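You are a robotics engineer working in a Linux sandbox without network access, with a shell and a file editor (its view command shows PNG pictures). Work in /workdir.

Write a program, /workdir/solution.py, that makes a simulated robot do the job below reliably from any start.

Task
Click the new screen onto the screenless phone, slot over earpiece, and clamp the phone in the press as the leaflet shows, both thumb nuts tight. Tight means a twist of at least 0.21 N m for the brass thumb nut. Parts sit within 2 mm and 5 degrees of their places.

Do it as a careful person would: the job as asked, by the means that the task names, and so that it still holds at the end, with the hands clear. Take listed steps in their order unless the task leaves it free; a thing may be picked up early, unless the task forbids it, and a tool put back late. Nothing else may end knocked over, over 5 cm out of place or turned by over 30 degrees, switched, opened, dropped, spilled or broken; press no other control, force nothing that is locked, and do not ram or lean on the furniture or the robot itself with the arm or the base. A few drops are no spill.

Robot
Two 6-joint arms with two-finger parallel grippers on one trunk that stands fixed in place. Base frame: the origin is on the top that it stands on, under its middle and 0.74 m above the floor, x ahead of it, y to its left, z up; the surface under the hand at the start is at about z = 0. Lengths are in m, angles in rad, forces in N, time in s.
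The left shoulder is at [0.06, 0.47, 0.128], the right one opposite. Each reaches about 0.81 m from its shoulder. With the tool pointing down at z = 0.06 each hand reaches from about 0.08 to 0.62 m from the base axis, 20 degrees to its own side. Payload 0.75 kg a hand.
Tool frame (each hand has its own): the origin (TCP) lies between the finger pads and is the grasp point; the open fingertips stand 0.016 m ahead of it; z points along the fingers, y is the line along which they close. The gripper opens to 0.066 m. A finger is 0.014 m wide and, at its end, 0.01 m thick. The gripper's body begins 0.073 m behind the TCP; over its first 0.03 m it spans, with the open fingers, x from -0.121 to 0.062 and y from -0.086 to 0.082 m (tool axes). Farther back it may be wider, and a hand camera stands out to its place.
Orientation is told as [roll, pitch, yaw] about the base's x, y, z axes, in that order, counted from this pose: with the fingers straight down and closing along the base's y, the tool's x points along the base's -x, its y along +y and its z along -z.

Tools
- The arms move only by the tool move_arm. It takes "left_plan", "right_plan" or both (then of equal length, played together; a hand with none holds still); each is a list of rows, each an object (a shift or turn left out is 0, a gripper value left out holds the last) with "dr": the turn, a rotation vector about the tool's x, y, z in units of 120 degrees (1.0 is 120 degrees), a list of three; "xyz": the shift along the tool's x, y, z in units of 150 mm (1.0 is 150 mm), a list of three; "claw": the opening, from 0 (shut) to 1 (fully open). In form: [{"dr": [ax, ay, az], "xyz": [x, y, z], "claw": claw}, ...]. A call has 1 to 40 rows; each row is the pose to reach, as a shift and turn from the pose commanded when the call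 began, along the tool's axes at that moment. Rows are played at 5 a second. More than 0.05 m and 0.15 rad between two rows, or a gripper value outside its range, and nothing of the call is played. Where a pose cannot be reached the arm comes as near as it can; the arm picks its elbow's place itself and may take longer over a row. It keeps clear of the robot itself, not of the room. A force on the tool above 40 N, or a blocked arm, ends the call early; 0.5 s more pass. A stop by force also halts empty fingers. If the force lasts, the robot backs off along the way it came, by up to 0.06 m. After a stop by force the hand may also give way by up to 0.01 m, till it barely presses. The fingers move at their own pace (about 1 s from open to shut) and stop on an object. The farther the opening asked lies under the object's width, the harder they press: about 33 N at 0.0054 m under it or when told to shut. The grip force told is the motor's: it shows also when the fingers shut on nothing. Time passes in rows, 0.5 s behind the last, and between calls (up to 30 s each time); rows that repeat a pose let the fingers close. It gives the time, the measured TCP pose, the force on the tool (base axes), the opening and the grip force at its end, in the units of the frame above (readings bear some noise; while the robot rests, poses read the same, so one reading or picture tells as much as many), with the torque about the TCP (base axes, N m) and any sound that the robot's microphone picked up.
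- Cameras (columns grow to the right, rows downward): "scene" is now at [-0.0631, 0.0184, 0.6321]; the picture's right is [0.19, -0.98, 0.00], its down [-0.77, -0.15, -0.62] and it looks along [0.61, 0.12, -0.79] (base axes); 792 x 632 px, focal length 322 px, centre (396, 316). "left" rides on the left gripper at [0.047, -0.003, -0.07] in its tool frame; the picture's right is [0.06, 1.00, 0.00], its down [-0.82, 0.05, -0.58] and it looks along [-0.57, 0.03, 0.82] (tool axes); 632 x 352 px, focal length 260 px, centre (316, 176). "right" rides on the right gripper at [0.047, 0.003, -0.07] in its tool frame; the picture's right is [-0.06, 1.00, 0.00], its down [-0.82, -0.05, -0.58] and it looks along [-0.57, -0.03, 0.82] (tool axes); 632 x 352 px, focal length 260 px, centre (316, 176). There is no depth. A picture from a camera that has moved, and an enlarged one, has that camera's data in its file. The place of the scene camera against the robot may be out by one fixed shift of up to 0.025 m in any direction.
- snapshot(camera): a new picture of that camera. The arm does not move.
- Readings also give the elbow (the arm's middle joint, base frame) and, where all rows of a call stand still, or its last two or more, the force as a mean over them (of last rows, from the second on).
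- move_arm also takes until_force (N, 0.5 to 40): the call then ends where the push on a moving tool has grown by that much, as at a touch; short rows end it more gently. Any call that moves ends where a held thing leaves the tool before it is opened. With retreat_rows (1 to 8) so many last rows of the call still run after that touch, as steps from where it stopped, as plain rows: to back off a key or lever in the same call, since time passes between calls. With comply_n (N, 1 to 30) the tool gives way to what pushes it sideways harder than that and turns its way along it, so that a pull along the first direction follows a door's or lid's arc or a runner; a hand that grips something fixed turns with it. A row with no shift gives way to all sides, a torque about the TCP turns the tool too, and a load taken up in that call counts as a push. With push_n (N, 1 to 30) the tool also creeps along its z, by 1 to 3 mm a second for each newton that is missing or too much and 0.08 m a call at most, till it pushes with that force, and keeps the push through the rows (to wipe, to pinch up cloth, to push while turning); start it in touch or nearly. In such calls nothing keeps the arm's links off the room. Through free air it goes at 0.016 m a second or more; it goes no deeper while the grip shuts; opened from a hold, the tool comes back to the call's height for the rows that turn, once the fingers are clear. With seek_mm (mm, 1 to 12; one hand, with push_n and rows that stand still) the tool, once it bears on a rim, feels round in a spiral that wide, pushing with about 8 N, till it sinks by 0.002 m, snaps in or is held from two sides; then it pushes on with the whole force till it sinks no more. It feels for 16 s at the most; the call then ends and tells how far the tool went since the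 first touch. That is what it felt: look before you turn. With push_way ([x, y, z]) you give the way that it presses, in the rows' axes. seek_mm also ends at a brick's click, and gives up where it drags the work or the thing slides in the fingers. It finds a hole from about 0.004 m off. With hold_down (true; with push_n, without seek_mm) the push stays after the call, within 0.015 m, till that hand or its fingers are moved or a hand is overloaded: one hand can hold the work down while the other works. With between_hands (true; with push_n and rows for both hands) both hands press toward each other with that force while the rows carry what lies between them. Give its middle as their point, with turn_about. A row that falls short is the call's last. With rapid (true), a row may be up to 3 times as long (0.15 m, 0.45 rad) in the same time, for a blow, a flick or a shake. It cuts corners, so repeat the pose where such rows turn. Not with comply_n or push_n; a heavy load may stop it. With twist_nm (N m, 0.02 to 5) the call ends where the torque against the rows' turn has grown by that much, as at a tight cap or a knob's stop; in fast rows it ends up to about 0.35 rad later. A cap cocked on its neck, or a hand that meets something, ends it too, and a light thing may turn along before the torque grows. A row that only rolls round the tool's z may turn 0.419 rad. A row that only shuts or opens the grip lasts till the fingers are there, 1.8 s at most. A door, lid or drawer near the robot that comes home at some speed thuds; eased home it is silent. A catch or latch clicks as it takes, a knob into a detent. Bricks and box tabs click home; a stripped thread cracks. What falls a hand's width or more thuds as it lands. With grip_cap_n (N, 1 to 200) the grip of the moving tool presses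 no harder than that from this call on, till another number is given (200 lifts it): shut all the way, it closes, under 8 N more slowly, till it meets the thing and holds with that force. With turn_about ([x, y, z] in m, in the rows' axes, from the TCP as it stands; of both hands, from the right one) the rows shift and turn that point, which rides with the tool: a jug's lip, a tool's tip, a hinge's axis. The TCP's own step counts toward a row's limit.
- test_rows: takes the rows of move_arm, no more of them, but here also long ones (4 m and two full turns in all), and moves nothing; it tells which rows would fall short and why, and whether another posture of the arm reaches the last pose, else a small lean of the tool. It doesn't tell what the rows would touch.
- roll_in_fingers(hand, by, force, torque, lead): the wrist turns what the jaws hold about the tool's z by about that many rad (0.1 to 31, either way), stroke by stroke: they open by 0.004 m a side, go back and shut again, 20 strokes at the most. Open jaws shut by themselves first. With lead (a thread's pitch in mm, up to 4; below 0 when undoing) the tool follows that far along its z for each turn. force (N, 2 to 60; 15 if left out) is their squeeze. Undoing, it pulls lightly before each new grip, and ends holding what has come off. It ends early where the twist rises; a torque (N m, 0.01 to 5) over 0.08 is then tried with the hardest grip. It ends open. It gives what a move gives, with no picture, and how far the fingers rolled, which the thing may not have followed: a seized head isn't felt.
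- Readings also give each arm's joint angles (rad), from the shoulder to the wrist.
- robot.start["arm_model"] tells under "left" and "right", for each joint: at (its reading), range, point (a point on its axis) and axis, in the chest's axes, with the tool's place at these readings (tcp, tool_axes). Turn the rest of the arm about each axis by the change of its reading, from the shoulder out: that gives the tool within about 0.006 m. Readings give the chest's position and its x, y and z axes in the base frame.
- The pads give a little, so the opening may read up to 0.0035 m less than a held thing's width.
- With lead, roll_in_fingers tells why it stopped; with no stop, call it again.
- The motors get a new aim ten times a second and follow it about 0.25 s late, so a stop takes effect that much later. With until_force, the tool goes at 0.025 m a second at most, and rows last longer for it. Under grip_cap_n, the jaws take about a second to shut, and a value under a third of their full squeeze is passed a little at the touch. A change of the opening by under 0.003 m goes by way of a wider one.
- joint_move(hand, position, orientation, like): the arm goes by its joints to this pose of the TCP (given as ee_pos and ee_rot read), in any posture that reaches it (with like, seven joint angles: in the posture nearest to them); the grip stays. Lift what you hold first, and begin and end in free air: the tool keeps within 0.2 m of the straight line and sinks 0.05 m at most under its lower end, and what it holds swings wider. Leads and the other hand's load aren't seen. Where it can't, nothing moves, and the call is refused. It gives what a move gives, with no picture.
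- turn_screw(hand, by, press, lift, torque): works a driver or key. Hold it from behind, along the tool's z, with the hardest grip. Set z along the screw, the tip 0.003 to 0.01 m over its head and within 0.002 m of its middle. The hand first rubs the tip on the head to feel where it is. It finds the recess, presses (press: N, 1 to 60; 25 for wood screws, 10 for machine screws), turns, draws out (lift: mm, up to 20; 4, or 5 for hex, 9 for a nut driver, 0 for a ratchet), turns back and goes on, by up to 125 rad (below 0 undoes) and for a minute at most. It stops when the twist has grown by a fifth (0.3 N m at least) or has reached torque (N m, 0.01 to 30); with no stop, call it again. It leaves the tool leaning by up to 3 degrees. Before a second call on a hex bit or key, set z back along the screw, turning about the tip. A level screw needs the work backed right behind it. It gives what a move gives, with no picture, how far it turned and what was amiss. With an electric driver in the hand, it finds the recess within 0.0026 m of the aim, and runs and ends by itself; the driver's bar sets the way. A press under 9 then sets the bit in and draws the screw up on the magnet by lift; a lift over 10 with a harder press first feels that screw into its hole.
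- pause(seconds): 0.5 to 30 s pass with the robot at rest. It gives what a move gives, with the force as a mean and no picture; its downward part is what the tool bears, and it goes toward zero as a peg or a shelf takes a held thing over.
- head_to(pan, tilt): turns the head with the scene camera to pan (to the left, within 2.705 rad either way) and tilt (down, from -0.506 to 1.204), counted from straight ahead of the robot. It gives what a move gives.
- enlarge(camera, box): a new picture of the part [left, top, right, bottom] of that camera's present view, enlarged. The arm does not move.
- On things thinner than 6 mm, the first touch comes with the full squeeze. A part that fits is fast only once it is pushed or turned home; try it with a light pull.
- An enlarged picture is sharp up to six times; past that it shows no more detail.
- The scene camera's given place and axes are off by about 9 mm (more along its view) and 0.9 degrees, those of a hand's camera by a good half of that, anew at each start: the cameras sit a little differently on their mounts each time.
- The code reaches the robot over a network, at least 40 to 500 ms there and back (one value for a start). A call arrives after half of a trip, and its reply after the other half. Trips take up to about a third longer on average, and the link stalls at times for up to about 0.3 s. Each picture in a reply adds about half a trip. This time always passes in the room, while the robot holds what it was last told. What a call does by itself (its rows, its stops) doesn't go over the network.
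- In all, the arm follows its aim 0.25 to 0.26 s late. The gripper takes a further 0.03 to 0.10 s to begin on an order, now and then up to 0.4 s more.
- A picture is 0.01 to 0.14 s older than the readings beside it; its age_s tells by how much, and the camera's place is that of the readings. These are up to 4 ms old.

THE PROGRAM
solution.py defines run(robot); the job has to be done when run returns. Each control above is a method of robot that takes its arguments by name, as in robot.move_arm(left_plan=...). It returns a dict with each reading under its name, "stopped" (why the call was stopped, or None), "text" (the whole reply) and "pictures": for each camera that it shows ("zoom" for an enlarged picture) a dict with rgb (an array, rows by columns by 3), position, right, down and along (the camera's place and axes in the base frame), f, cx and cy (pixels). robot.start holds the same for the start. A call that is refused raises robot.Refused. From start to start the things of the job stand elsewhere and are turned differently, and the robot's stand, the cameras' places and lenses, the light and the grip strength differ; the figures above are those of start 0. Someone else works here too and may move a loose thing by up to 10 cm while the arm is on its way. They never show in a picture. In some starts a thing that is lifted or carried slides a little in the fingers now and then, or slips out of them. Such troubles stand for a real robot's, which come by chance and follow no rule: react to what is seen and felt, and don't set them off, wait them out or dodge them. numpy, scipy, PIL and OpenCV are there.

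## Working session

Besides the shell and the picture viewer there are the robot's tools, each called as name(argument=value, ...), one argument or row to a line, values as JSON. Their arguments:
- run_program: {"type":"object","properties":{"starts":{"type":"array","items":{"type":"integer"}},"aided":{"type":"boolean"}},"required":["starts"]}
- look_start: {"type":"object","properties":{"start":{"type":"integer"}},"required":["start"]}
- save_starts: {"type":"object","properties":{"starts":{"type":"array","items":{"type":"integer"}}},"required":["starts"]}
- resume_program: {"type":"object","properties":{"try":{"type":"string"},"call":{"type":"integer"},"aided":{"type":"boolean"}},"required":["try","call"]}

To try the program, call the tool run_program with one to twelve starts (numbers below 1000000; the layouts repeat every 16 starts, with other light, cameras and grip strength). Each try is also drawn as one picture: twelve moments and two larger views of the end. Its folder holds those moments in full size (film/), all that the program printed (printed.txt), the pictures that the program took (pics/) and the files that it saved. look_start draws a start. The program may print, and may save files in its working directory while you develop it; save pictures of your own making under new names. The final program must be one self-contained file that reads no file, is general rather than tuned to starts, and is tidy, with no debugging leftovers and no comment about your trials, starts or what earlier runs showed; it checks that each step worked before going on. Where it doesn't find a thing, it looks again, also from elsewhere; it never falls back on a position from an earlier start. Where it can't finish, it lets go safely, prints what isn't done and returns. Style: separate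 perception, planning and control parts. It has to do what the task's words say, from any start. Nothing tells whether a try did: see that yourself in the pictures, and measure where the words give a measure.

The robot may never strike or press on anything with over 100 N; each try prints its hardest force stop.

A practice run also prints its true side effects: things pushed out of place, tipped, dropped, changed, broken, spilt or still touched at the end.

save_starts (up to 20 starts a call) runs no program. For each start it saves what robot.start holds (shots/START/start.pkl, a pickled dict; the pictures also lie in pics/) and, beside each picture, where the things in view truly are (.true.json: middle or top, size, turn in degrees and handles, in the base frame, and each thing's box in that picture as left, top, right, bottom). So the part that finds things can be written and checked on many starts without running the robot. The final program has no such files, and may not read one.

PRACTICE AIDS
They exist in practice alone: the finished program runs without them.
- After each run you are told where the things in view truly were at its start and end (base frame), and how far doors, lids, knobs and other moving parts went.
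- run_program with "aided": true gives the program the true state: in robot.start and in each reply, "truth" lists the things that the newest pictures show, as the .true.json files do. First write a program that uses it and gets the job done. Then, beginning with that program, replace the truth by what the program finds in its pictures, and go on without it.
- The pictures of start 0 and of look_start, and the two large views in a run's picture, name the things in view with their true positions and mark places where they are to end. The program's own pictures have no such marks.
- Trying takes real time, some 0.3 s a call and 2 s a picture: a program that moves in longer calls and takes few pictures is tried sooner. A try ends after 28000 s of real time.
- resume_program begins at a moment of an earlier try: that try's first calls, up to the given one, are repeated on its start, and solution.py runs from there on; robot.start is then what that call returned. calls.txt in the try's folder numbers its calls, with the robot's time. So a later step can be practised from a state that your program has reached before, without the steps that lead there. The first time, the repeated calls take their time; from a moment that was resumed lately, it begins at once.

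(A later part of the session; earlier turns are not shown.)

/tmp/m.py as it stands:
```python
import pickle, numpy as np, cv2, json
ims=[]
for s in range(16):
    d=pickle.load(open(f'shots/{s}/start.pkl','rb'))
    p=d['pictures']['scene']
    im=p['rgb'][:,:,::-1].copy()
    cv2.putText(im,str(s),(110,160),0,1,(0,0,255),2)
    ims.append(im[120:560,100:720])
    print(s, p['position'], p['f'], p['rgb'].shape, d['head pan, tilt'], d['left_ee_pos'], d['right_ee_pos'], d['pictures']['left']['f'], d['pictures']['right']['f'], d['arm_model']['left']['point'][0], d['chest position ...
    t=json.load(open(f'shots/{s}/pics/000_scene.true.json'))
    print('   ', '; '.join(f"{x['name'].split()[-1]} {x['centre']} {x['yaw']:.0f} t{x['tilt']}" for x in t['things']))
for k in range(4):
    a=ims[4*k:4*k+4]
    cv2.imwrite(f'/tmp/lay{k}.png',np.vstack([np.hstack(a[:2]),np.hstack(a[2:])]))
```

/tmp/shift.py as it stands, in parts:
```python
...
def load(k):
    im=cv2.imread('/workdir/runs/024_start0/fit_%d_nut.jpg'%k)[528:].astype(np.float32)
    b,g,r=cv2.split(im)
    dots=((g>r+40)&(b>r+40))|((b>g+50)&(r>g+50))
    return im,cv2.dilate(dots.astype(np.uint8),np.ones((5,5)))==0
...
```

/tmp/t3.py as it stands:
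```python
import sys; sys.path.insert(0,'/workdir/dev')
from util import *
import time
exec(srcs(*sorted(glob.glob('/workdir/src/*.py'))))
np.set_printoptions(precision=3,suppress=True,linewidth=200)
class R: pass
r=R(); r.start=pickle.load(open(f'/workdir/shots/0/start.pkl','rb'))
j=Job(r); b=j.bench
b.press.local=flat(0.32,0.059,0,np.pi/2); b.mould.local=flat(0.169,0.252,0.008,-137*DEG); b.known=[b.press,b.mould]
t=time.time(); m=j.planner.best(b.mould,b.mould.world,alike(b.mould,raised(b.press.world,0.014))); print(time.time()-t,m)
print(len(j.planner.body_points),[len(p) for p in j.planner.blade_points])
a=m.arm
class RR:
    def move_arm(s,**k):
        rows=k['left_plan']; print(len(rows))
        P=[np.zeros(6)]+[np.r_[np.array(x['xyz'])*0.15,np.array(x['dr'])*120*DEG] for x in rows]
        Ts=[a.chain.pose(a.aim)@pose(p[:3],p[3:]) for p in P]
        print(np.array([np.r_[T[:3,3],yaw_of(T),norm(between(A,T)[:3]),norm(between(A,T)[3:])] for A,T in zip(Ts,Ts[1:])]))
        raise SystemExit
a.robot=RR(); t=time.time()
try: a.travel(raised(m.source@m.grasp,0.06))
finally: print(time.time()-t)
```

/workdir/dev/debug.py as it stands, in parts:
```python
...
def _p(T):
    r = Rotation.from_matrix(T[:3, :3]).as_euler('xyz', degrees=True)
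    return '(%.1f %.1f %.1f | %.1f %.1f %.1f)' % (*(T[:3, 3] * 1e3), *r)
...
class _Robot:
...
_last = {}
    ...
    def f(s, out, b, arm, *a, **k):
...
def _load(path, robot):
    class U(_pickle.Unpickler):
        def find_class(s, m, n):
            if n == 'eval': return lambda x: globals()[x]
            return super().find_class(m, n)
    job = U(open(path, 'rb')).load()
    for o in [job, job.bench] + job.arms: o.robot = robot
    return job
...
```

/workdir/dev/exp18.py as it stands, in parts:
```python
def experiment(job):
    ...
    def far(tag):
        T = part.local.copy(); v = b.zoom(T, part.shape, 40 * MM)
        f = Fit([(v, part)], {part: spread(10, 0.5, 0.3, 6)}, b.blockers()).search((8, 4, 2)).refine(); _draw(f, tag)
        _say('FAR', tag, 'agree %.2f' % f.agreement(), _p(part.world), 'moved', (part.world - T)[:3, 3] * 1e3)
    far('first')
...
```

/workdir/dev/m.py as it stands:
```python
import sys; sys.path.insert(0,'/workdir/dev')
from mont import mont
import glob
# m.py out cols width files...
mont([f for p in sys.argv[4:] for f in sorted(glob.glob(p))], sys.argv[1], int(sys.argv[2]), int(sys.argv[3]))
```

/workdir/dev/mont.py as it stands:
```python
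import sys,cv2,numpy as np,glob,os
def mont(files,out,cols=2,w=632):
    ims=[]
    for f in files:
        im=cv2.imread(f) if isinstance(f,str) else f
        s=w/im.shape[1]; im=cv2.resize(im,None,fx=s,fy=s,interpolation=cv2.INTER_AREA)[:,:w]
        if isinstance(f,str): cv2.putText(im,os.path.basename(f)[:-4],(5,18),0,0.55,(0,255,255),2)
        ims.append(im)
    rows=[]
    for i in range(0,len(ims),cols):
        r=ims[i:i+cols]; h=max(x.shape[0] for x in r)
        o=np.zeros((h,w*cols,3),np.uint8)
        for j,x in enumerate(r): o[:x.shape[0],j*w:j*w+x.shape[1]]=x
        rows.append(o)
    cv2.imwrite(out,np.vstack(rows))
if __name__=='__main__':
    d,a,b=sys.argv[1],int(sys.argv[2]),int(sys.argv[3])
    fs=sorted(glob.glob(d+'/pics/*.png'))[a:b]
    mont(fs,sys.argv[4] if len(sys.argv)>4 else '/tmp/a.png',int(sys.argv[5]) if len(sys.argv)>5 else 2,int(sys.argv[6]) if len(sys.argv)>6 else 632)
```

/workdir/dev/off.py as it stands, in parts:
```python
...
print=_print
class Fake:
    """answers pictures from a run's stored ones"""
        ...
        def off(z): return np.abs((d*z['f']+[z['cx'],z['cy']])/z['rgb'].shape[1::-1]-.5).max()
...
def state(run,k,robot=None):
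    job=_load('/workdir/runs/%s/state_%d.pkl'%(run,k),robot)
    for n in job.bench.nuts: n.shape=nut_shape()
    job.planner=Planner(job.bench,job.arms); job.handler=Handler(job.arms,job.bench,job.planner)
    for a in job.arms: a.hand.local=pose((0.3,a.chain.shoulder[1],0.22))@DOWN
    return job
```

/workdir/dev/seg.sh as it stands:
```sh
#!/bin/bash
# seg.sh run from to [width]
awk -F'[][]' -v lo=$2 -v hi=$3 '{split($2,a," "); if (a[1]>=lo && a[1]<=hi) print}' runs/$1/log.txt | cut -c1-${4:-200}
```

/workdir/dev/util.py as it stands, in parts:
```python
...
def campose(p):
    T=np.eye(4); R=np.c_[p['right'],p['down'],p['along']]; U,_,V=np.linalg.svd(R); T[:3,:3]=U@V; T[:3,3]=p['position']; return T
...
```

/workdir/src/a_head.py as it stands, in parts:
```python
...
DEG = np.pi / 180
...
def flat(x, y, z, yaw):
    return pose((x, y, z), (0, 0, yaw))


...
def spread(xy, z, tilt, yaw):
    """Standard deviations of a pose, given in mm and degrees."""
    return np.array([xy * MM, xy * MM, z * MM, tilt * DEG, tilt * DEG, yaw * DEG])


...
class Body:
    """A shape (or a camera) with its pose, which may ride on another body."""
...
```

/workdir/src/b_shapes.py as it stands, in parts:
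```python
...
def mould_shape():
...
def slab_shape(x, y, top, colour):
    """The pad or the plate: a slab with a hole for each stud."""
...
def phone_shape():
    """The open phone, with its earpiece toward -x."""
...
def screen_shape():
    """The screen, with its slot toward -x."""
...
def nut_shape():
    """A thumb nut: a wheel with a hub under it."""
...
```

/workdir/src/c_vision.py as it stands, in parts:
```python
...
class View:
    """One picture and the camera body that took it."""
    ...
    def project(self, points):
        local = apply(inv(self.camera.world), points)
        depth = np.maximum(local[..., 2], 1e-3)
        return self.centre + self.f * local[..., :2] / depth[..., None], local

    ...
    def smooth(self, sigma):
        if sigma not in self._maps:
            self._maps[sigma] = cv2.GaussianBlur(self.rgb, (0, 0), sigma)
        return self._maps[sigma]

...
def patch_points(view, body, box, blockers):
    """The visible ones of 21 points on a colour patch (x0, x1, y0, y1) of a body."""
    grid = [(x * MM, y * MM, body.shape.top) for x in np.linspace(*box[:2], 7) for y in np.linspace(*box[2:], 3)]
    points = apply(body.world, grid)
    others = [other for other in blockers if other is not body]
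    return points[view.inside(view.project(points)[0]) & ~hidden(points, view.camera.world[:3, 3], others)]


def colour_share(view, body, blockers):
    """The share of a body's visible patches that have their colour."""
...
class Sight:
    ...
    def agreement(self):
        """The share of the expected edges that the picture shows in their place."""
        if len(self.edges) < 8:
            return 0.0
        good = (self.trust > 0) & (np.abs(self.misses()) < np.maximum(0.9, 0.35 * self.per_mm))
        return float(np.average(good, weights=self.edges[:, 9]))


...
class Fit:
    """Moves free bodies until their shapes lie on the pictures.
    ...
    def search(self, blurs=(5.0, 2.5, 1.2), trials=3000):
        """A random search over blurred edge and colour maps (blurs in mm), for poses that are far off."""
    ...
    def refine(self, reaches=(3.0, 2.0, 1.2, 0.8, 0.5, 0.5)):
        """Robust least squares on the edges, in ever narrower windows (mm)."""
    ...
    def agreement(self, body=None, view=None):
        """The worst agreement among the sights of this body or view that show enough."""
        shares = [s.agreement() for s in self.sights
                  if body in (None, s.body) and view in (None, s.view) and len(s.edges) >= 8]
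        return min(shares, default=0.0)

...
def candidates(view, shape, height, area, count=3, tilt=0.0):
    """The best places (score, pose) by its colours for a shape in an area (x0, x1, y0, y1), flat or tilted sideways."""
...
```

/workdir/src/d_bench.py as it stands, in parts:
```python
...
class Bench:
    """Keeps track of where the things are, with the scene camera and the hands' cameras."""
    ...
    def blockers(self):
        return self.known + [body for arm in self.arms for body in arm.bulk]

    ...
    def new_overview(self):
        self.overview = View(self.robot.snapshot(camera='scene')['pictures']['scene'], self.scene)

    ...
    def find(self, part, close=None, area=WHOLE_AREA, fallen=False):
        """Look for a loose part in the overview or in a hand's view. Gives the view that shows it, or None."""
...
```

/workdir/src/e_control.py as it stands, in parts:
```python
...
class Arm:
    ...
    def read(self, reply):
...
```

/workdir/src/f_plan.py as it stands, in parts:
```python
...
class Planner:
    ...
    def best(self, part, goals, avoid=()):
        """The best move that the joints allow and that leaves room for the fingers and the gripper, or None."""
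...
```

```bash
cd /workdir; dev/seg.sh 036_start10 114 141 190 | grep -v "c\.screen:[0-9./]*$"; ls runs/036_start9/pics | head -20
```

```text
[114  335s]     r travel 26 rows; at (299.0 -469.9 220.1 | -0.1 0.0 -0.0) lag [ 1.4 -3.   2.1 -1.   1.3  2. ] F [-0.5, -0.4, -0.7] Tz 0.01 gap 64.3
[116  343s]     l travel 26 rows; at (231.4 -6.3 75.9 | -0.1 -0.0 -78.6) lag [-0.7 -1.   1.3  1.9 -0.3 -6.7] F [0.5, 0.5, -0.4] Tz 0.03 gap 66.1
[117  346s] part screen True {} hand moved (-0.48 -0.34 -0.61 | -0.40 0.46 -0.18) err (-3.55 1.01 3.27 | -3.63 1.22 -0.87)
[117  346s]        tip in part [-29.89  -0.3   60.75]
[118  349s]     l go 6 rows; at (231.7 -7.4 30.2 | 0.2 -0.4 -77.6) lag [ 0.8 -9.1 -2.9 -2.   4.8 15.1] F [-0.7, 2.5, 7.6] Tz 0.2 gap 65.5
[119  350s] part screen True {} hand moved (0.03 0.67 0.18 | 0.11 -0.14 -0.01) err (-3.29 1.11 3.53 | -3.32 0.96 -0.41)
[119  350s]        tip in part [-29.05   0.71  14.17]
[120  352s]     l nudge 3 rows; at (232.3 -7.2 30.0 | 0.1 -0.5 -77.6) lag [  0.2 -10.3   0.1  -2.1  -0.1  10.7] F [-0.8, 1.0, 4.5] Tz 0.06 gap 66.0
[121  353s]     l nudge 3 rows; at (232.3 -7.2 30.0 | 0.0 -0.3 -77.7) lag [-0.2 -8.2 -3.9  0.5  4.9  7.3] F [-0.8, 0.7, 4.8] Tz 0.08 gap 66.0
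[122  355s]     l nudge 3 rows; at (232.3 -7.1 30.0 | 0.0 -0.7 -77.7) lag [-0.1 -5.1 -8.1  0.4  4.4  7.3] F [-0.5, -1.3, 7.2] Tz 0.1 gap 66.0
[123  356s]     l nudge 3 rows; at (232.3 -7.1 29.9 | 0.2 -0.7 -77.7) lag [  0.8 -10.4   0.5  -2.1  -2.9   9.2] F [-0.3, -0.9, 8.7] Tz 0.11 gap 66.0
[124  358s]     l nudge 3 rows; at (232.3 -7.1 29.9 | 0.2 -0.6 -77.7) lag [ 0.1 -8.9 -2.4 -2.7  3.   9.4] F [-0.6, 0.7, 6.9] Tz 0.1 gap 66.0
[125  360s]     l go 5 rows; at (232.4 -7.5 29.6 | 0.4 -0.9 -77.1) lag [  0.7 -24.   -0.8  -4.8   7.7  23.7] F [-3.6, 7.8, 14.3] Tz 0.35 gap 65.5
[125  360s] Trying again: the fingers find no room beside the screen.
[126  361s]     l grip/back_out 1 rows; at (232.4 -7.5 29.6 | 0.4 -0.9 -77.1) lag [  0.7 -24.   -0.8  -4.8   7.7  23.7] F [-4.4, 7.5, 14.2] Tz 0.35 gap 65.5
[127  368s]     l travel 27 rows; at (299.6 470.4 218.9 | -0.0 0.4 -0.3) lag [-1.8  4.   0.6 -0.   3.2 -6.3] F [-0.6, 0.4, -1.0] Tz 0.0 gap 65.9
[130  382s] find screen True (236.2 -32.3 1.3 | 0.4 -0.1 -78.4) f.screen:1.00/156
[131  389s]     r travel 26 rows; at (234.4 -28.0 58.8 | -0.2 -0.1 101.6) lag [ 3.1 -1.4  3.6 -2.4 -4.8  2.9] F [-0.3, -0.8, -0.1] Tz 0.01 gap 64.3
[133  395s] stack screen True {} hand moved (-0.01 0.25 -0.06 | -0.21 0.18 0.04) err (-1.13 -1.11 3.25 | 1.34 1.08 -3.11)
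[133  395s]        c.press:0.88/136 c.mould:0.91/82 c.phone:0.78/28 c.screen:1.00/118 f.screen:1.00/61
[133  395s]        part moved (-0.03 1.99 -3.17 | 0.57 0.53 0.05) in press (-91.1 81.9 -1.4 | 0.9 0.3 -169.2) in hand (-4.5 -2.7 -60.6 | 0.8 0.3 -180.0)
[133  395s] INSPECTED screen (236.8 -32.0 -0.0 | 0.0 0.0 -78.4) in press (-91.0 82.8 0.4 | 0.1 0.1 -169.2)
[133  395s] plan screen ('4.64', 'left', 'grasp', '(-28.8 0.0 17.3 | 0.0 -10.0 0.0)', 'goal', '(318.7 59.6 28.5 | 0.0 0.0 -89.6)')
[134  404s]     r travel 26 rows; at (299.2 -470.5 220.0 | -0.1 0.1 0.1) lag [-1.  -1.8  1.3 -1.5  2.  -3.6] F [0.7, 0.7, -0.6] Tz 0.01 gap 64.3
[136  412s]     l travel 25 rows; at (230.0 -4.2 75.8 | -0.1 -9.6 -78.8) lag [ 1.3  5.9 -4.8  2.1  5.9 -7. ] F [0.0, -0.7, 0.5] Tz -0.03 gap 65.9
[137  414s] part screen True {} hand moved (-0.16 -0.54 -0.28 | -0.44 0.11 0.15) err (-2.71 -0.03 4.12 | -3.41 1.09 0.14)
[137  414s]        tip in part [-29.87  -1.48  59.81]
[138  417s]     l go 6 rows; at (229.7 -4.3 29.6 | -0.1 -10.2 -78.0) lag [ 2.1 -6.9 -0.8  2.   4.9  7.5] F [-2.8, 4.4, 4.5] Tz 0.2 gap 65.9
[139  418s] part screen True {} hand moved (-0.05 0.62 -0.08 | 0.16 -0.01 -0.08) err (-2.54 -0.34 4.07 | -2.96 0.96 0.49)
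[139  418s]        tip in part [-29.69  -0.84  13.47]
[140  420s]     l go 5 rows; at (230.4 -4.7 29.4 | -0.2 -10.6 -77.4) lag [  1.2 -20.5  -2.4   1.4  11.7  18. ] F [-4.5, 9.6, 16.5] Tz 0.43 gap 65.6
[140  420s] Trying again: the fingers find no room beside the screen.
[141  421s]     l grip/back_out 1 rows; at (230.4 -4.7 29.5 | -0.2 -10.6 -77.3) lag [  1.3 -20.7  -2.3   0.9  11.7  20.4] F [-4.9, 8.9, 15.9] Tz 0.4 gap 65.6
000_left.json
000_left.png
000_right.json
000_right.png
000_scene.json
000_scene.png
003_scene.json
003_scene.png
004_zoom.json
004_zoom.png
005_zoom.json
005_zoom.png
006_zoom.json
006_zoom.png
007_zoom.json
007_zoom.png
008_zoom.json
008_zoom.png
009_zoom.json
009_zoom.png
```

```bash
cd /workdir; python3 dev/m.py /tmp/a.png 2 800 runs/036_start9/pics/003_scene.png runs/036_start9/pics/007_zoom.png runs/036_start9/pics/008_zoom.png runs/036_start9/pics/009_zoom.png; cat dev/off.py; cat dev/t3.py | head -40; ls dev shots
```

```text
import sys; sys.path.insert(0,'/workdir/dev')
from util import *
import time, os
os.chdir('/tmp')
exec(srcs(*sorted(glob.glob('/workdir/src/*.py'))))
exec(open('/workdir/dev/debug.py').read())
def _say(*a): _print('[%.0fs]' % (_time.time()-_n['t0']), *a, flush=True)
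print=_print
class Fake:
    """answers pictures from a run's stored ones"""
    def __init__(s, run, scene, zooms):
        s.scene=load('/workdir/runs/%s/pics/%03d_scene'%(run,scene)); s.zooms=[load('/workdir/runs/%s/pics/%03d_zoom'%(run,k)) for k in zooms]
    def snapshot(s, camera): return {'pictures':{'scene':s.scene}}
    def enlarge(s, camera, box):
        c=np.array([(box[0]+box[2])/2,(box[1]+box[3])/2]); d=(c-[s.scene['cx'],s.scene['cy']])/s.scene['f']
        def off(z): return np.abs((d*z['f']+[z['cx'],z['cy']])/z['rgb'].shape[1::-1]-.5).max()
        z=min(s.zooms,key=off) if s.zooms else None
        return {'pictures':{'zoom':z if z is not None and off(z)<.42 else s.scene}}
def state(run,k,robot=None):
    job=_load('/workdir/runs/%s/state_%d.pkl'%(run,k),robot)
    for n in job.bench.nuts: n.shape=nut_shape()
    job.planner=Planner(job.bench,job.arms); job.handler=Handler(job.arms,job.bench,job.planner)
    for a in job.arms: a.hand.local=pose((0.3,a.chain.shoulder[1],0.22))@DOWN
    return job
exec(open('/workdir/dev/off.py').read())
job=state('035_start12',7,Fake('035_start12',292,[293])); b=job.bench
b.new_overview(); nut=b.nuts[0]
ims=[]
for T in (pose((0.3581,0.087,0.016),(np.pi,0,0)),):
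    nut.local=T
    v=b.zoom(T,nut.shape)
    f=Fit([(v,nut)],{nut:spread(5,.1,.1,.01)},[]).search((3,1.5)).refine(); print(_p(nut.world),f.agreement())
    c=v.project(apply(nut.world,(0,0,.008)))[0]
    for s in ([],f.sights):
        im=draw(v,s,8); x,y=(c*8).astype(int); ims.append(im[y-300:y+300,x-300:x+300])
for k in glob.glob('/workdir/runs/035_start12/pics/30[0-5]_left.png'):
    im=cv2.resize(cv2.imread(k),None,fx=5,fy=5,interpolation=cv2.INTER_CUBIC); ims.append(im[350:950,1300:1900])
mont(ims,'/tmp/a.png',2,600)
dev:
P.pkl
__pycache__
base.py
brief.sh
debug.py
drops.py
exp1.py
exp10.py
exp11.py
exp12.py
exp13.py
exp14.py
exp15.py
exp16.py
exp17.py
exp18.py
exp2.py
exp3.py
exp4.py
exp5.py
exp6.py
exp7.py
exp8.py
exp9.py
fingerP.pkl
fingers_dev.py
kin.py
m.py
mk.sh
mont.py
off.py
parfit.py
plan_all.py
seg.sh
shapes_dev.py
t1.py
t2.py
t3.py
tw.sh
util.py

shots:
0
1
10
11
12
13
14
15
2
3
4
5
6
7
8
9
```

View /tmp/a.png

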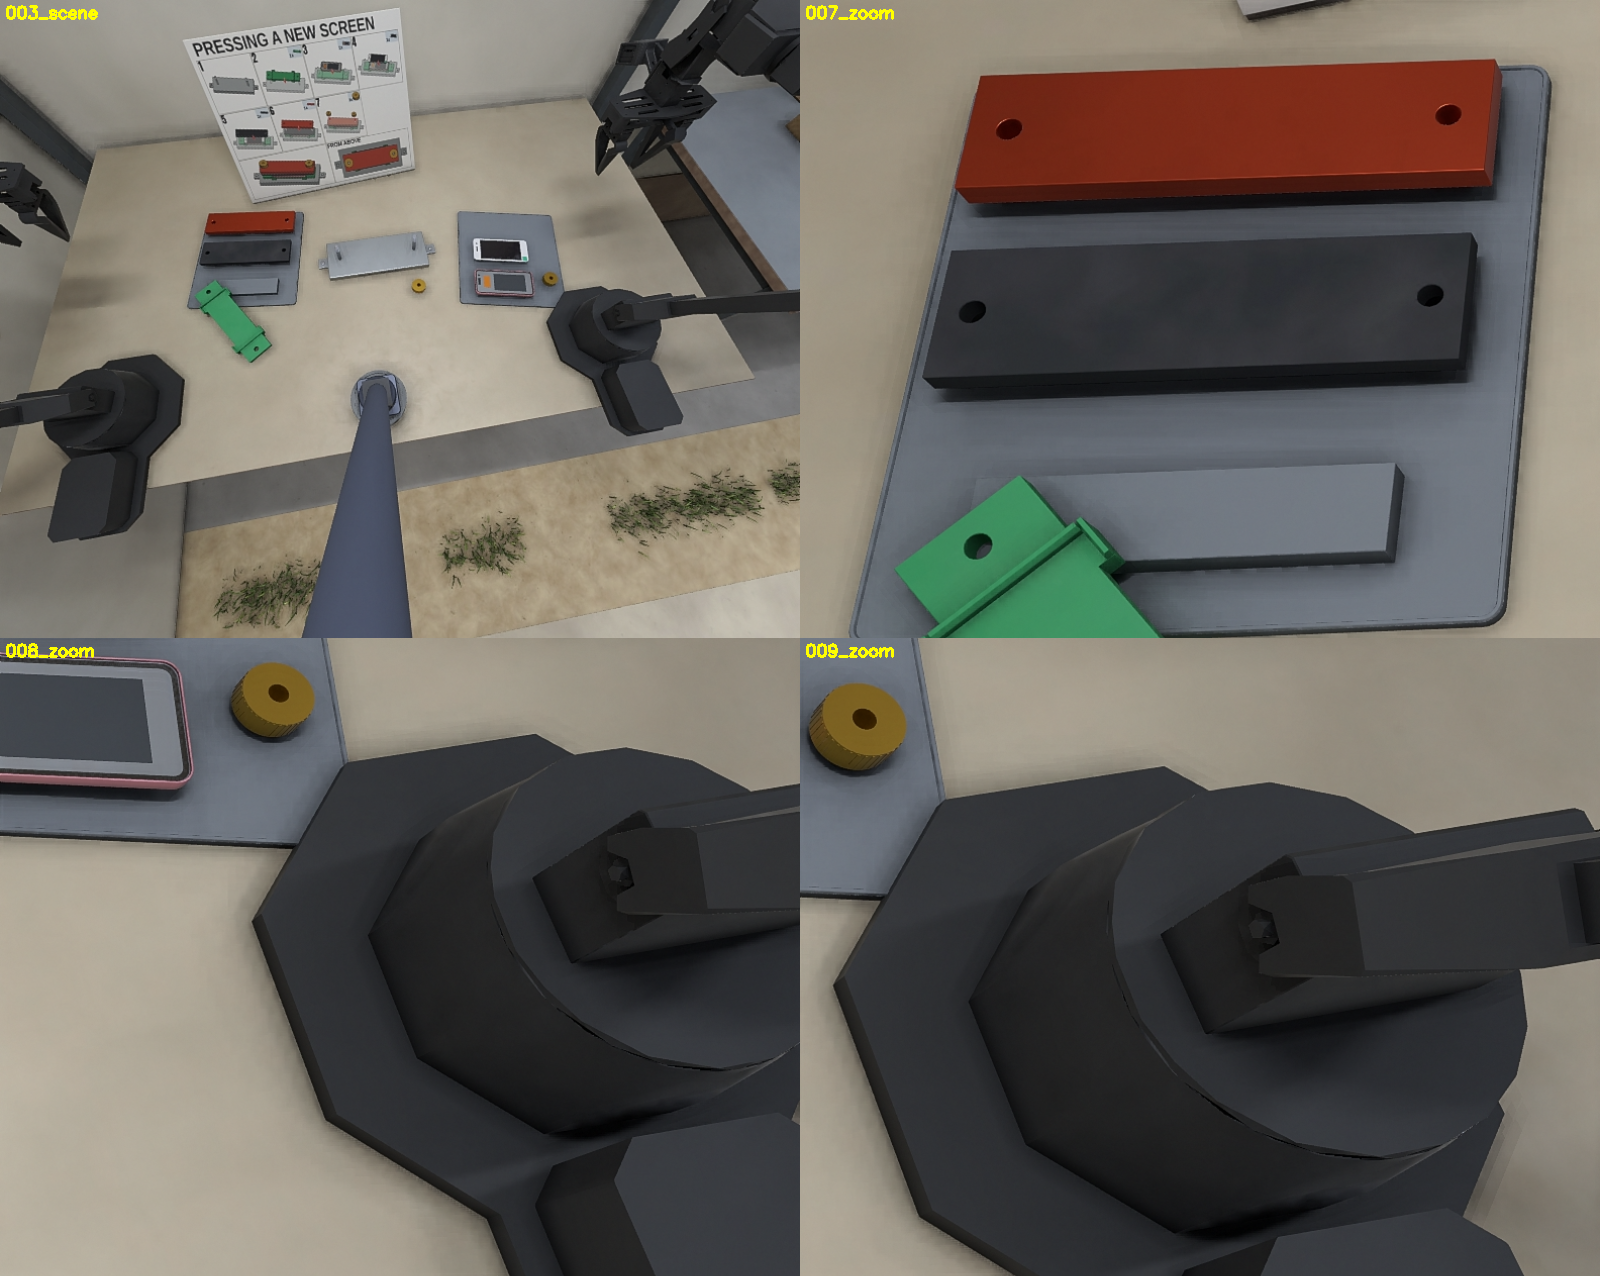

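```bash
cd /workdir; cat dev/util.py | head -60; cat > dev/t4.py <<'E'
exec(open('/workdir/dev/off.py').read())
job=state('036_start9',1,Fake('036_start9',3,[7,8,9])); b=job.bench
b.new_overview(); part=b.pad
orig=Bench.match
def m(s,part,view,sigma,fallen):
    p0=_p(part.world); o=orig(s,part,view,sigma,fallen); f=_last['fit']
    print(p0,'->',_p(part.world),'%.2f'%o,'agree %.2f'%f.agreement(),'colour %.2f'%colour_share(view,part,s.blockers()))
    return o
Bench.match=m
print([(round(s,2),_p(T)) for s,T in candidates(b.overview,part.shape,0.01,b.WHOLE_AREA,4)])
b.find(part)
v=View(b.robot.zooms[0],b.scene)
r,g,bl=np.moveaxis(v.smooth(0.7),2,0)+6; val=np.maximum(np.maximum(r,g),bl); print(np.percentile(val,85), v.rgb[300,400], v.rgb[430,400])
E
python3 dev/t4.py
```

```text
import sys; sys.path.insert(0,'/workdir/dev')
import numpy as np, cv2, json, glob, os, pickle
from mont import mont
def load(path):
    path=path.replace('.png','')
    d=json.load(open(path+'.json')); d={k:(np.array(v) if isinstance(v,list) else v) for k,v in d.items()}
    d['rgb']=cv2.imread(path+'.png')[:,:,::-1].copy(); d['name']=path.split('/')[-3][:3]+'/'+os.path.basename(path)
    return d
def pic(run,n):
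    return load(glob.glob(f'/workdir/runs/{run:03d}_*/pics/{n:03d}_*.png')[0])
def srcs(*names):
    return ''.join(open(n).read() for n in names)
def campose(p):
    T=np.eye(4); R=np.c_[p['right'],p['down'],p['along']]; U,_,V=np.linalg.svd(R); T[:3,:3]=U@V; T[:3,3]=p['position']; return T
def draw(view,sights,scale=1,crop=None):
    im=np.clip(view.rgb[:,:,::-1],0,255).astype(np.uint8).copy()
    if scale!=1: im=cv2.resize(im,None,fx=scale,fy=scale,interpolation=cv2.INTER_CUBIC)
    for s in sights:
        if s.view is not view: continue
        good=(s.trust>0)&(np.abs(s.misses())<np.maximum(0.9,0.35*s.per_mm))
        for p,g in zip(s.pixels,good):
            q=(p+0.5)*scale-0.5
            cv2.circle(im,(int(q[0]*16),int(q[1]*16)),16,(255,255,0) if g else (255,0,255),-1,cv2.LINE_AA,4)
    return im
[(0.61, '(362.1 253.4 10.0 | 0.0 0.0 85.0)'), (0.53, '(77.0 -414.4 10.0 | 0.0 0.0 155.0)'), (0.52, '(41.0 -431.0 10.0 | 0.0 0.0 45.0)'), (0.52, '(87.8 -485.7 10.0 | 0.0 0.0 55.0)')]
(362.1 253.4 10.0 | 0.0 0.0 85.0) -> (366.6 254.0 14.8 | 0.9 -0.5 83.5) 0.00 agree 1.00 colour 0.36
(362.1 253.4 10.0 | 0.0 0.0 85.0) -> (374.6 255.4 1.3 | -30.9 -1.8 84.4) 0.64 agree 0.64 colour 0.54
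(77.0 -414.4 10.0 | 0.0 0.0 155.0) -> (87.8 -410.9 15.5 | -0.0 1.8 149.8) 0.13 agree 0.13 colour 0.64
(77.0 -414.4 10.0 | 0.0 0.0 155.0) -> (79.3 -411.6 15.0 | 13.4 -4.7 152.9) 0.15 agree 0.15 colour 0.68
(41.0 -431.0 10.0 | 0.0 0.0 45.0) -> (39.8 -433.1 7.7 | 1.7 -2.1 41.8) 0.17 agree 0.17 colour 0.77
(41.0 -431.0 10.0 | 0.0 0.0 45.0) -> (39.8 -430.7 8.9 | 3.6 -3.8 44.4) 0.18 agree 0.18 colour 0.77
(87.8 -485.7 10.0 | 0.0 0.0 55.0) -> (84.5 -479.7 16.0 | 1.2 5.1 48.2) 0.16 agree 0.16 colour 0.52
(87.8 -485.7 10.0 | 0.0 0.0 55.0) -> (89.0 -491.1 -0.4 | 0.9 12.3 48.7) 0.17 agree 0.17 colour 0.54
(361.1 253.8 9.7 | 18.0 0.0 85.0) -> (351.7 244.9 31.9 | -3.5 1.1 82.4) 0.68 agree 0.68 colour 0.58
(364.0 253.5 9.7 | -18.0 0.0 85.0) -> (374.9 255.5 1.1 | -31.8 -1.7 84.3) 0.64 agree 0.64 colour 0.54
(350.4 244.8 26.1 | 0.0 15.0 85.0) -> (362.0 249.6 16.6 | -20.6 1.2 82.3) 0.68 agree 0.68 colour 0.57
[9s] find pad True (362.0 249.6 16.6 | -20.6 1.2 82.3) f.pad:0.68/152
161.99773 [49. 49. 54.] [ 98. 104. 113.]
```

save_starts(
  starts=[100,101,102,103,104,105,106,107,108,109,110,111,112,113,114,115,116,117,118,119],
)

```text
shots/100: start.pkl, pics/000_scene.true.json, pics/000_right.true.json, pics/000_left.true.json
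shots/101: start.pkl, pics/000_scene.true.json, pics/000_right.true.json, pics/000_left.true.json
shots/102: start.pkl, pics/000_scene.true.json, pics/000_right.true.json, pics/000_left.true.json
shots/103: start.pkl, pics/000_scene.true.json, pics/000_right.true.json, pics/000_left.true.json
shots/104: start.pkl, pics/000_scene.true.json, pics/000_right.true.json, pics/000_left.true.json
shots/105: start.pkl, pics/000_scene.true.json, pics/000_right.true.json, pics/000_left.true.json
shots/106: start.pkl, pics/000_scene.true.json, pics/000_right.true.json, pics/000_left.true.json
shots/107: start.pkl, pics/000_scene.true.json, pics/000_right.true.json, pics/000_left.true.json
shots/108: start.pkl, pics/000_scene.true.json, pics/000_right.true.json, pics/000_left.true.json
shots/109: start.pkl, pics/000_scene.true.json, pics/000_right.true.json, pics/000_left.true.json
shots/110: start.pkl, pics/000_scene.true.json, pics/000_right.true.json, pics/000_left.true.json
shots/111: start.pkl, pics/000_scene.true.json, pics/000_right.true.json, pics/000_left.true.json
shots/112: start.pkl, pics/000_scene.true.json, pics/000_right.true.json, pics/000_left.true.json
shots/113: start.pkl, pics/000_scene.true.json, pics/000_right.true.json, pics/000_left.true.json
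shots/114: start.pkl, pics/000_scene.true.json, pics/000_right.true.json, pics/000_left.true.json
shots/115: start.pkl, pics/000_scene.true.json, pics/000_right.true.json, pics/000_left.true.json
shots/116: start.pkl, pics/000_scene.true.json, pics/000_right.true.json, pics/000_left.true.json
shots/117: start.pkl, pics/000_scene.true.json, pics/000_right.true.json, pics/000_left.true.json
shots/118: start.pkl, pics/000_scene.true.json, pics/000_right.true.json, pics/000_left.true.json
shots/119: start.pkl, pics/000_scene.true.json, pics/000_right.true.json, pics/000_left.true.json
```

```bash
cd /workdir; ls shots/0 shots/0/pics; python3 -c "
import json;d=json.load(open('shots/9/pics/000_scene.true.json'));print(json.dumps(d)[:2500])"
```

```text
shots/0:
pics
start.pkl

shots/0/pics:
000_left.json
000_left.png
000_left.true.json
000_right.json
000_right.png
000_right.true.json
000_scene.json
000_scene.png
000_scene.true.json
{"time_s": 0.0, "things": [{"name": "green phone mould", "centre": [0.208, 0.275, 0.014], "size": [0.194, 0.066, 0.012], "yaw": 35.0, "tilt": 5, "foot_top_z": [0.0, 0.029], "box": [193, 277, 269, 359]}, {"name": "screenless pink phone", "centre": [0.2, -0.3, 0.018], "size": [0.125, 0.059, 0.007], "yaw": -102.0, "tilt": 0, "foot_top_z": [0.014, 0.021], "box": [470, 267, 529, 294]}, {"name": "black press pad", "centre": [0.367, 0.248, 0.018], "size": [0.194, 0.056, 0.008], "yaw": -97.0, "tilt": 0, "foot_top_z": [0.014, 0.022], "box": [197, 237, 289, 263]}, {"name": "red pressure plate", "centre": [0.449, 0.239, 0.019], "size": [0.2, 0.054, 0.01], "yaw": -97.0, "tilt": 0, "foot_top_z": [0.014, 0.024], "box": [202, 209, 293, 232]}, {"name": "new white screen", "centre": [0.284, -0.318, 0.015], "size": [0.122, 0.056, 0.002], "yaw": -102.0, "tilt": 0,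 "foot_top_z": [0.014, 0.016], "box": [468, 236, 523, 259]}, {"name": "brass thumb nut", "centre": [0.194, -0.404, 0.012], "size": [0.03, 0.03, 0.016], "yaw": 74.0, "tilt": 0, "foot_top_z": [0.004, 0.02], "box": [537, 269, 553, 284]}, {"name": "brass thumb nut", "centre": [0.225, -0.118, 0.008], "size": [0.03, 0.03, 0.016], "yaw": 58.0, "tilt": 0, "foot_top_z": [0.0, 0.016], "box": [408, 276, 422, 291]}, {"name": "grey press mat", "centre": [0.365, 0.248, 0.007], "size": [0.23, 0.25, 0.014], "yaw": -97.0, "tilt": 0, "foot_top_z": [0.0, 0.014], "box": [185, 210, 301, 306]}, {"name": "grey screen mat", "centre": [0.271, -0.338, 0.007], "size": [0.23, 0.25, 0.014], "yaw": -102.0, "tilt": 0, "foot_top_z": [0.0, 0.014], "box": [453, 209, 559, 305]}, {"name": "screen press leaflet", "centre": [0.641, 0.045, 0.133], "size": [0.42, 0.193, 0.265], "yaw": -83.0, "tilt": 0, "foot_top_z": [0.0, 0.265], "box": [217, 10, 411, 202]}]}
```

```bash
cd /workdir; cat > dev/t5.py <<'E'
exec(open('/workdir/dev/off.py').read())
names={'green phone mould':mould_shape(),'screenless pink phone':phone_shape(),'black press pad':slab_shape(96.9,28,8,'dark'),'red pressure plate':slab_shape(99.85,27.05,10,'red'),'new white screen':screen_shape(),'brass thumb nut':nut_shape()}
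for s in sorted(int(os.path.basename(p)) for p in glob.glob('/workdir/shots/*')):
  for cam in ('scene',):
    p=load('/workdir/shots/%d/pics/000_%s'%(s,cam)); v=View(p,Body('c',local=campose(p)))
    th=json.load(open('/workdir/shots/%d/pics/000_%s.true.json'%(s,cam)))['things']; out=[]
    r,g,bl=np.moveaxis(v.smooth(0.7),2,0)+6; val=np.maximum(np.maximum(r,g),bl); light=max(np.percentile(val,85),120)
    for t in th:
        if t['name'] in names:
            sh=names[t['name']]; best=None
            for k in (0,180):
                b=Body(t['name'],sh,flat(*t['centre'][:2],t['foot_top_z'][0],(t['yaw']+k)*DEG))
                f=Fit([(v,b)],{b:spread(12,3,3,3 if sh.symmetry else .01)},[]).search((8,4,2),600).refine()
                c=(colour_share(v,b,[]),f.agreement(),b)
                if best is None or c[0]+c[1]>best[0]+best[1]: best=c
                if sh.symmetry<4: break
            o='%s %.2f/%.2f'%(t['name'].split()[-1],*best[:2])
            if 'pad' in t['name']:
                u,w=v.project(patch_points(v,best[2],sh.patches[0][2:],[]))[0].round().astype(int).T
                u2,w2=v.project(patch_points(v,best[2],sh.patches[1][2:],[]))[0].round().astype(int).T
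                o+=' [pad %.2f mat %.2f]'%(np.median(val[w,u])/light,np.percentile(val[w2,u2],75)/light)
            out.append(o)
    print(s,'light %.0f'%light,' '.join(sorted(out)),flush=True)
E
python3 dev/t5.py
```

```text
0 light 209 mould 1.00/0.96 nut 0.84/1.00 nut 0.88/0.96 pad 0.84/0.81 [pad 0.27 mat 0.37] phone 0.68/0.89 plate 0.61/0.93 screen 0.91/0.99
1 light 227 mould 1.00/0.91 nut 1.00/0.94 nut 1.00/1.00 pad 0.78/0.97 [pad 0.29 mat 0.42] phone 0.84/0.87 plate 0.92/0.93 screen 0.89/0.95
2 light 207 mould 1.00/0.91 nut 0.94/0.99 nut 0.96/0.97 pad 0.99/0.79 [pad 0.21 mat 0.36] phone 0.92/0.93 plate 0.93/0.91 screen 0.98/0.99
3 light 159 mould 1.00/0.96 nut 0.83/0.99 nut 0.99/1.00 pad 0.81/0.73 [pad 0.28 mat 0.38] phone 0.77/0.92 plate 0.92/0.98 screen 0.94/0.99
4 light 229 mould 1.00/0.95 nut 0.92/0.96 nut 0.94/0.97 pad 0.70/0.97 [pad 0.30 mat 0.40] phone 0.89/0.90 plate 0.75/0.93 screen 0.95/0.99
5 light 206 mould 1.00/0.96 nut 0.95/0.96 nut 0.99/1.00 pad 0.87/0.85 [pad 0.25 mat 0.43] phone 0.82/0.82 plate 0.76/0.93 screen 0.97/0.99
6 light 222 mould 0.95/0.78 nut 0.89/0.94 nut 0.96/0.96 pad 0.83/0.84 [pad 0.25 mat 0.47] phone 0.77/0.82 plate 0.80/0.91 screen 0.91/0.94
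7 light 209 mould 1.00/0.92 nut 0.95/0.93 nut 1.00/0.99 pad 0.90/0.97 [pad 0.26 mat 0.32] phone 0.76/0.82 plate 0.69/0.86 screen 0.88/0.93
8 light 207 mould 1.00/0.97 nut 0.95/0.92 nut 0.99/0.96 pad 0.92/0.71 [pad 0.24 mat 0.41] phone 0.77/0.84 plate 0.81/0.98 screen 0.96/0.98
9 light 176 mould 1.00/0.92 nut 0.88/1.00 nut 0.90/0.99 pad 0.92/0.81 [pad 0.20 mat 0.37] phone 0.66/0.85 plate 0.71/0.88 screen 0.89/0.99
10 light 213 mould 1.00/0.78 nut 0.95/0.95 nut 0.95/0.97 pad 0.89/0.69 [pad 0.27 mat 0.34] phone 0.95/0.94 plate 0.87/0.93 screen 0.99/0.99
11 light 243 mould 0.94/0.92 nut 0.93/0.94 nut 0.95/0.96 pad 0.79/0.96 [pad 0.28 mat 0.42] phone 0.87/0.83 plate 0.77/0.90 screen 0.94/0.98
12 light 194 mould 1.00/0.88 nut 0.90/0.96 nut 0.97/1.00 pad 0.86/0.91 [pad 0.25 mat 0.32] phone 0.92/0.85 plate 0.86/0.94 screen 0.94/0.99
13 light 205 mould 1.00/0.95 nut 0.97/0.96 nut 0.97/0.96 pad 0.71/0.84 [pad 0.31 mat 0.49] phone 0.68/0.88 plate 0.70/0.98 screen 0.94/0.99
14 light 239 mould 1.00/0.90 nut 0.96/0.97 nut 0.97/0.93 pad 0.93/0.97 [pad 0.23 mat 0.41] phone 0.92/0.82 plate 0.84/0.90 screen 0.94/0.85
15 light 223 mould 1.00/0.92 nut 0.95/0.96 nut 0.97/0.99 pad 0.90/0.70 [pad 0.24 mat 0.30] phone 0.75/0.82 plate 0.76/0.90 screen 0.95/0.98
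100 light 223 mould 1.00/0.85 nut 0.86/0.94 nut 0.94/0.96 pad 0.86/0.46 [pad 0.26 mat 0.30] phone 0.69/0.82 plate 0.66/0.93 screen 0.91/0.98
101 light 222 mould 1.00/0.95 nut 0.98/0.94 nut 0.99/0.99 pad 0.91/0.88 [pad 0.24 mat 0.33] phone 0.64/0.83 plate 0.69/0.89 screen 0.90/0.97
102 light 213 mould 0.95/0.73 nut 0.91/0.99 nut 0.97/0.96 pad 0.89/0.83 [pad 0.26 mat 0.37] phone 0.79/0.93 plate 0.86/0.98 screen 0.95/1.00
103 light 250 mould 1.00/0.97 nut 0.88/0.93 nut 0.94/0.96 pad 0.92/0.83 [pad 0.25 mat 0.37] phone 0.63/0.89 plate 0.69/0.95 screen 0.93/0.99
104 light 189 mould 1.00/0.98 nut 0.92/1.00 nut 0.95/0.99 pad 0.80/0.96 [pad 0.28 mat 0.38] phone 0.77/0.88 plate 0.98/0.99 screen 0.95/0.99
105 light 197 mould 1.00/0.92 nut 0.96/0.97 nut 0.97/1.00 pad 0.97/0.99 [pad 0.24 mat 0.28] phone 0.70/0.89 plate 0.88/0.92 screen 0.97/1.00
106 light 200 mould 0.95/0.73 nut 0.99/0.97 nut 1.00/0.97 pad 0.89/0.99 [pad 0.26 mat 0.38] phone 0.82/0.89 plate 0.89/0.97 screen 0.97/0.99
107 light 207 mould 1.00/0.94 nut 0.95/0.96 nut 0.97/0.94 pad 0.92/0.96 [pad 0.25 mat 0.29] phone 0.92/0.90 plate 0.91/0.95 screen 0.97/1.00
108 light 214 mould 1.00/0.87 nut 0.82/0.99 nut 0.87/1.00 pad 0.88/0.80 [pad 0.25 mat 0.41] phone 0.77/0.83 plate 0.65/0.95 screen 0.92/0.99
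109 light 253 mould 1.00/0.95 nut 0.95/1.00 nut 0.95/1.00 pad 0.99/0.89 [pad 0.21 mat 0.26] phone 0.88/0.94 plate 0.94/0.94 screen 0.87/0.99
110 light 242 mould 1.00/0.96 nut 0.93/0.96 nut 0.97/0.99 pad 0.88/0.99 [pad 0.26 mat 0.39] phone 0.95/0.86 plate 0.86/0.98 screen 0.92/0.99
111 light 202 mould 1.00/0.94 nut 0.91/0.99 nut 0.96/0.94 pad 0.95/0.96 [pad 0.25 mat 0.34] phone 0.83/0.94 plate 0.87/0.96 screen 0.96/1.00
112 light 231 mould 1.00/0.96 nut 0.57/0.99 nut 0.93/0.94 pad 0.93/0.76 [pad 0.24 mat 0.33] phone 0.80/0.91 plate 0.76/0.97 screen 0.97/1.00
113 light 208 mould 1.00/0.90 nut 0.92/0.98 nut 0.98/0.99 pad 0.89/0.95 [pad 0.25 mat 0.36] phone 0.86/0.88 plate 0.92/0.97 screen 0.98/0.99
114 light 261 mould 1.00/0.94 nut 0.93/0.97 nut 0.95/0.93 pad 0.78/0.82 [pad 0.27 mat 0.56] phone 0.85/0.85 plate 0.89/0.85 screen 0.95/0.99
115 light 231 mould 1.00/0.96 nut 0.05/0.97 nut 0.86/0.97 pad 0.87/0.80 [pad 0.23 mat 0.37] phone 0.62/0.88 plate 0.71/0.96 screen 0.93/0.99
116 light 222 mould 1.00/0.94 nut 0.94/0.96 nut 0.99/0.98 pad 0.97/0.89 [pad 0.20 mat 0.17] phone 0.98/0.90 plate 0.90/0.92 screen 0.97/1.00
117 light 190 mould 1.00/0.95 nut 0.95/0.94 nut 1.00/0.99 pad 0.82/0.90 [pad 0.26 mat 0.44] phone 0.75/0.89 plate 0.98/0.94 screen 1.00/0.99
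118 light 207 mould 0.95/0.74 nut 0.83/0.71 nut 0.84/0.93 pad 0.82/0.74 [pad 0.26 mat 0.47] phone 0.68/0.82 plate 0.64/0.95 screen 0.89/0.96
119 light 260 mould 1.00/0.97 nut 0.95/0.95 nut 1.00/0.99 pad 0.95/0.98 [pad 0.23 mat 0.27] phone 0.87/0.86 plate 0.88/0.91 screen 0.92/0.99
```

```bash
cd /workdir; python3 - <<'E'
import sys; sys.path.insert(0,'dev')
from util import *
ims=[]
for s in (115,112,118,116):
    im=cv2.imread('shots/%d/pics/000_scene.png'%s)
    for t in json.load(open('shots/%d/pics/000_scene.true.json'%s))['things']:
        if 'nut' in t['name']:
            x,y=(t['box'][0]+t['box'][2])//2,(t['box'][1]+t['box'][3])//2
            print(s,im[y+3,x+3,::-1],im[y-3,x-3,::-1])
            ims.append(cv2.resize(im[y-30:y+30,x-30:x+30],None,fx=5,fy=5,interpolation=cv2.INTER_CUBIC))
mont(ims,'/tmp/a.png',4,300)
E
```

```text
115 [249 246 216] [255 248 208]
115 [147 109  33] [153 113  34]
112 [245 249 159] [255 249 154]
112 [158 120  41] [160 123  41]
118 [115  86  29] [142 113  43]
118 [127  97  37] [152 120  46]
116 [141 103  33] [140 102  32]
116 [129  95  33] [134 100  37]
```

View /tmp/a.png

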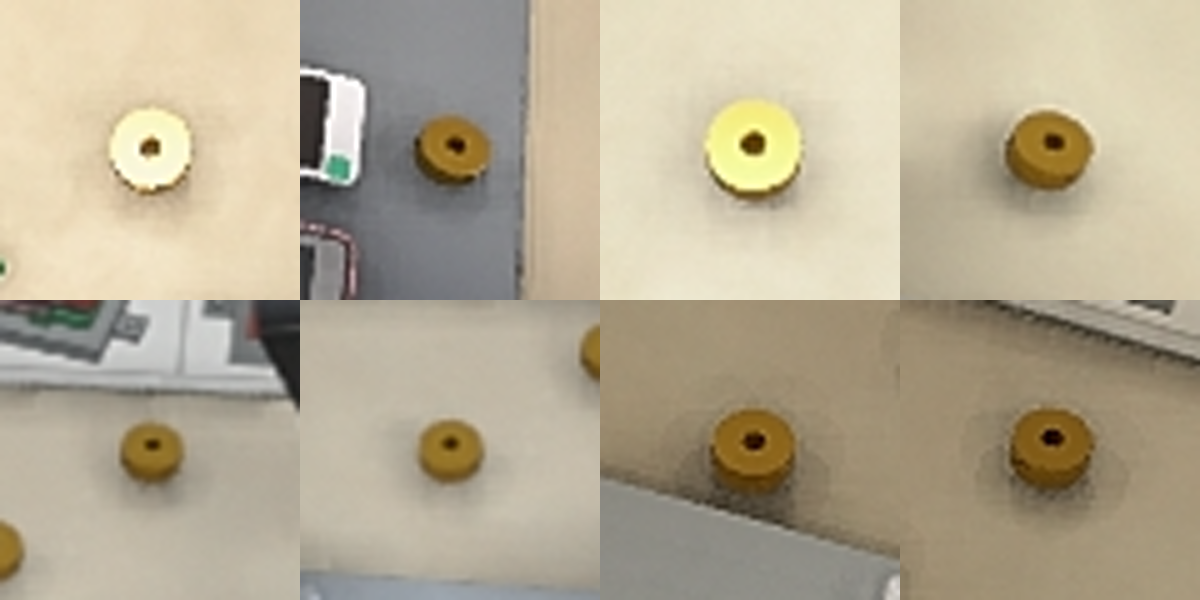

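```bash
cd /workdir; cat > dev/t6.py <<'E'
exec(open('/workdir/dev/off.py').read())
for f in sorted(glob.glob('/workdir/runs/*/state_1.pkl')):
    run=f.split('/')[-2]
    try: job=_load(f,None)
    except Exception as e: print(run,'skip'); continue
    b=job.bench; v=b.overview; v._maps={}
    r,g,bl=np.moveaxis(v.smooth(0.7),2,0)+6; val=np.maximum(np.maximum(r,g),bl); light=max(np.percentile(val,85),120)
    if b.pad not in b.known: b.pad.local=flat(.366,.254,.014,83.5*DEG)
    def at(body,box): 
        u,w=v.project(patch_points(v,body,box,[]))[0].round().astype(int).T; return np.median(val[w,u])/light
    print(run,'light %.0f pad %.2f mat %.2f %.2f'%(light,at(b.pad,(-80,80,-15,15)),at(b.pad,(-80,80,38,44)),at(b.pad,(-80,80,-44,-38))),'display %.2f battery %.2f'%(at(b.screen,(-40,40,-20,20)),at(b.phone,(-15,40,-15,15))))
E
python3 dev/t6.py
```

```text
009_start0 light 211 pad 0.32 mat 0.52 0.44 display 0.39 battery 0.48
029_start1 light 230 pad 0.31 mat 0.51 0.44 display 0.25 battery 0.38
029_start2 light 208 pad 0.23 mat 0.37 0.28 display 0.23 battery 0.30
029_start3 light 161 pad 0.28 mat 0.32 0.32 display 0.27 battery 0.40
029_start4 light 232 pad 0.25 mat 0.33 0.27 display 0.26 battery 0.46
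031_start4 light 232 pad 0.25 mat 0.34 0.24 display 0.26 battery 0.46
031_start6 light 226 pad 0.32 mat 0.52 0.45 display 0.26 battery 0.42
034_start12 skip
034_start7 skip
035_start12 light 194 pad 0.26 mat 0.40 0.32 display 0.26 battery 0.36
035_start7 light 212 pad 0.31 mat 0.47 0.39 display 0.27 battery 0.39
036_start10 light 212 pad 0.28 mat 0.37 0.28 display 0.42 battery 0.37
036_start9 light 179 pad 0.33 mat 0.51 0.42 display 0.25 battery 0.45
```

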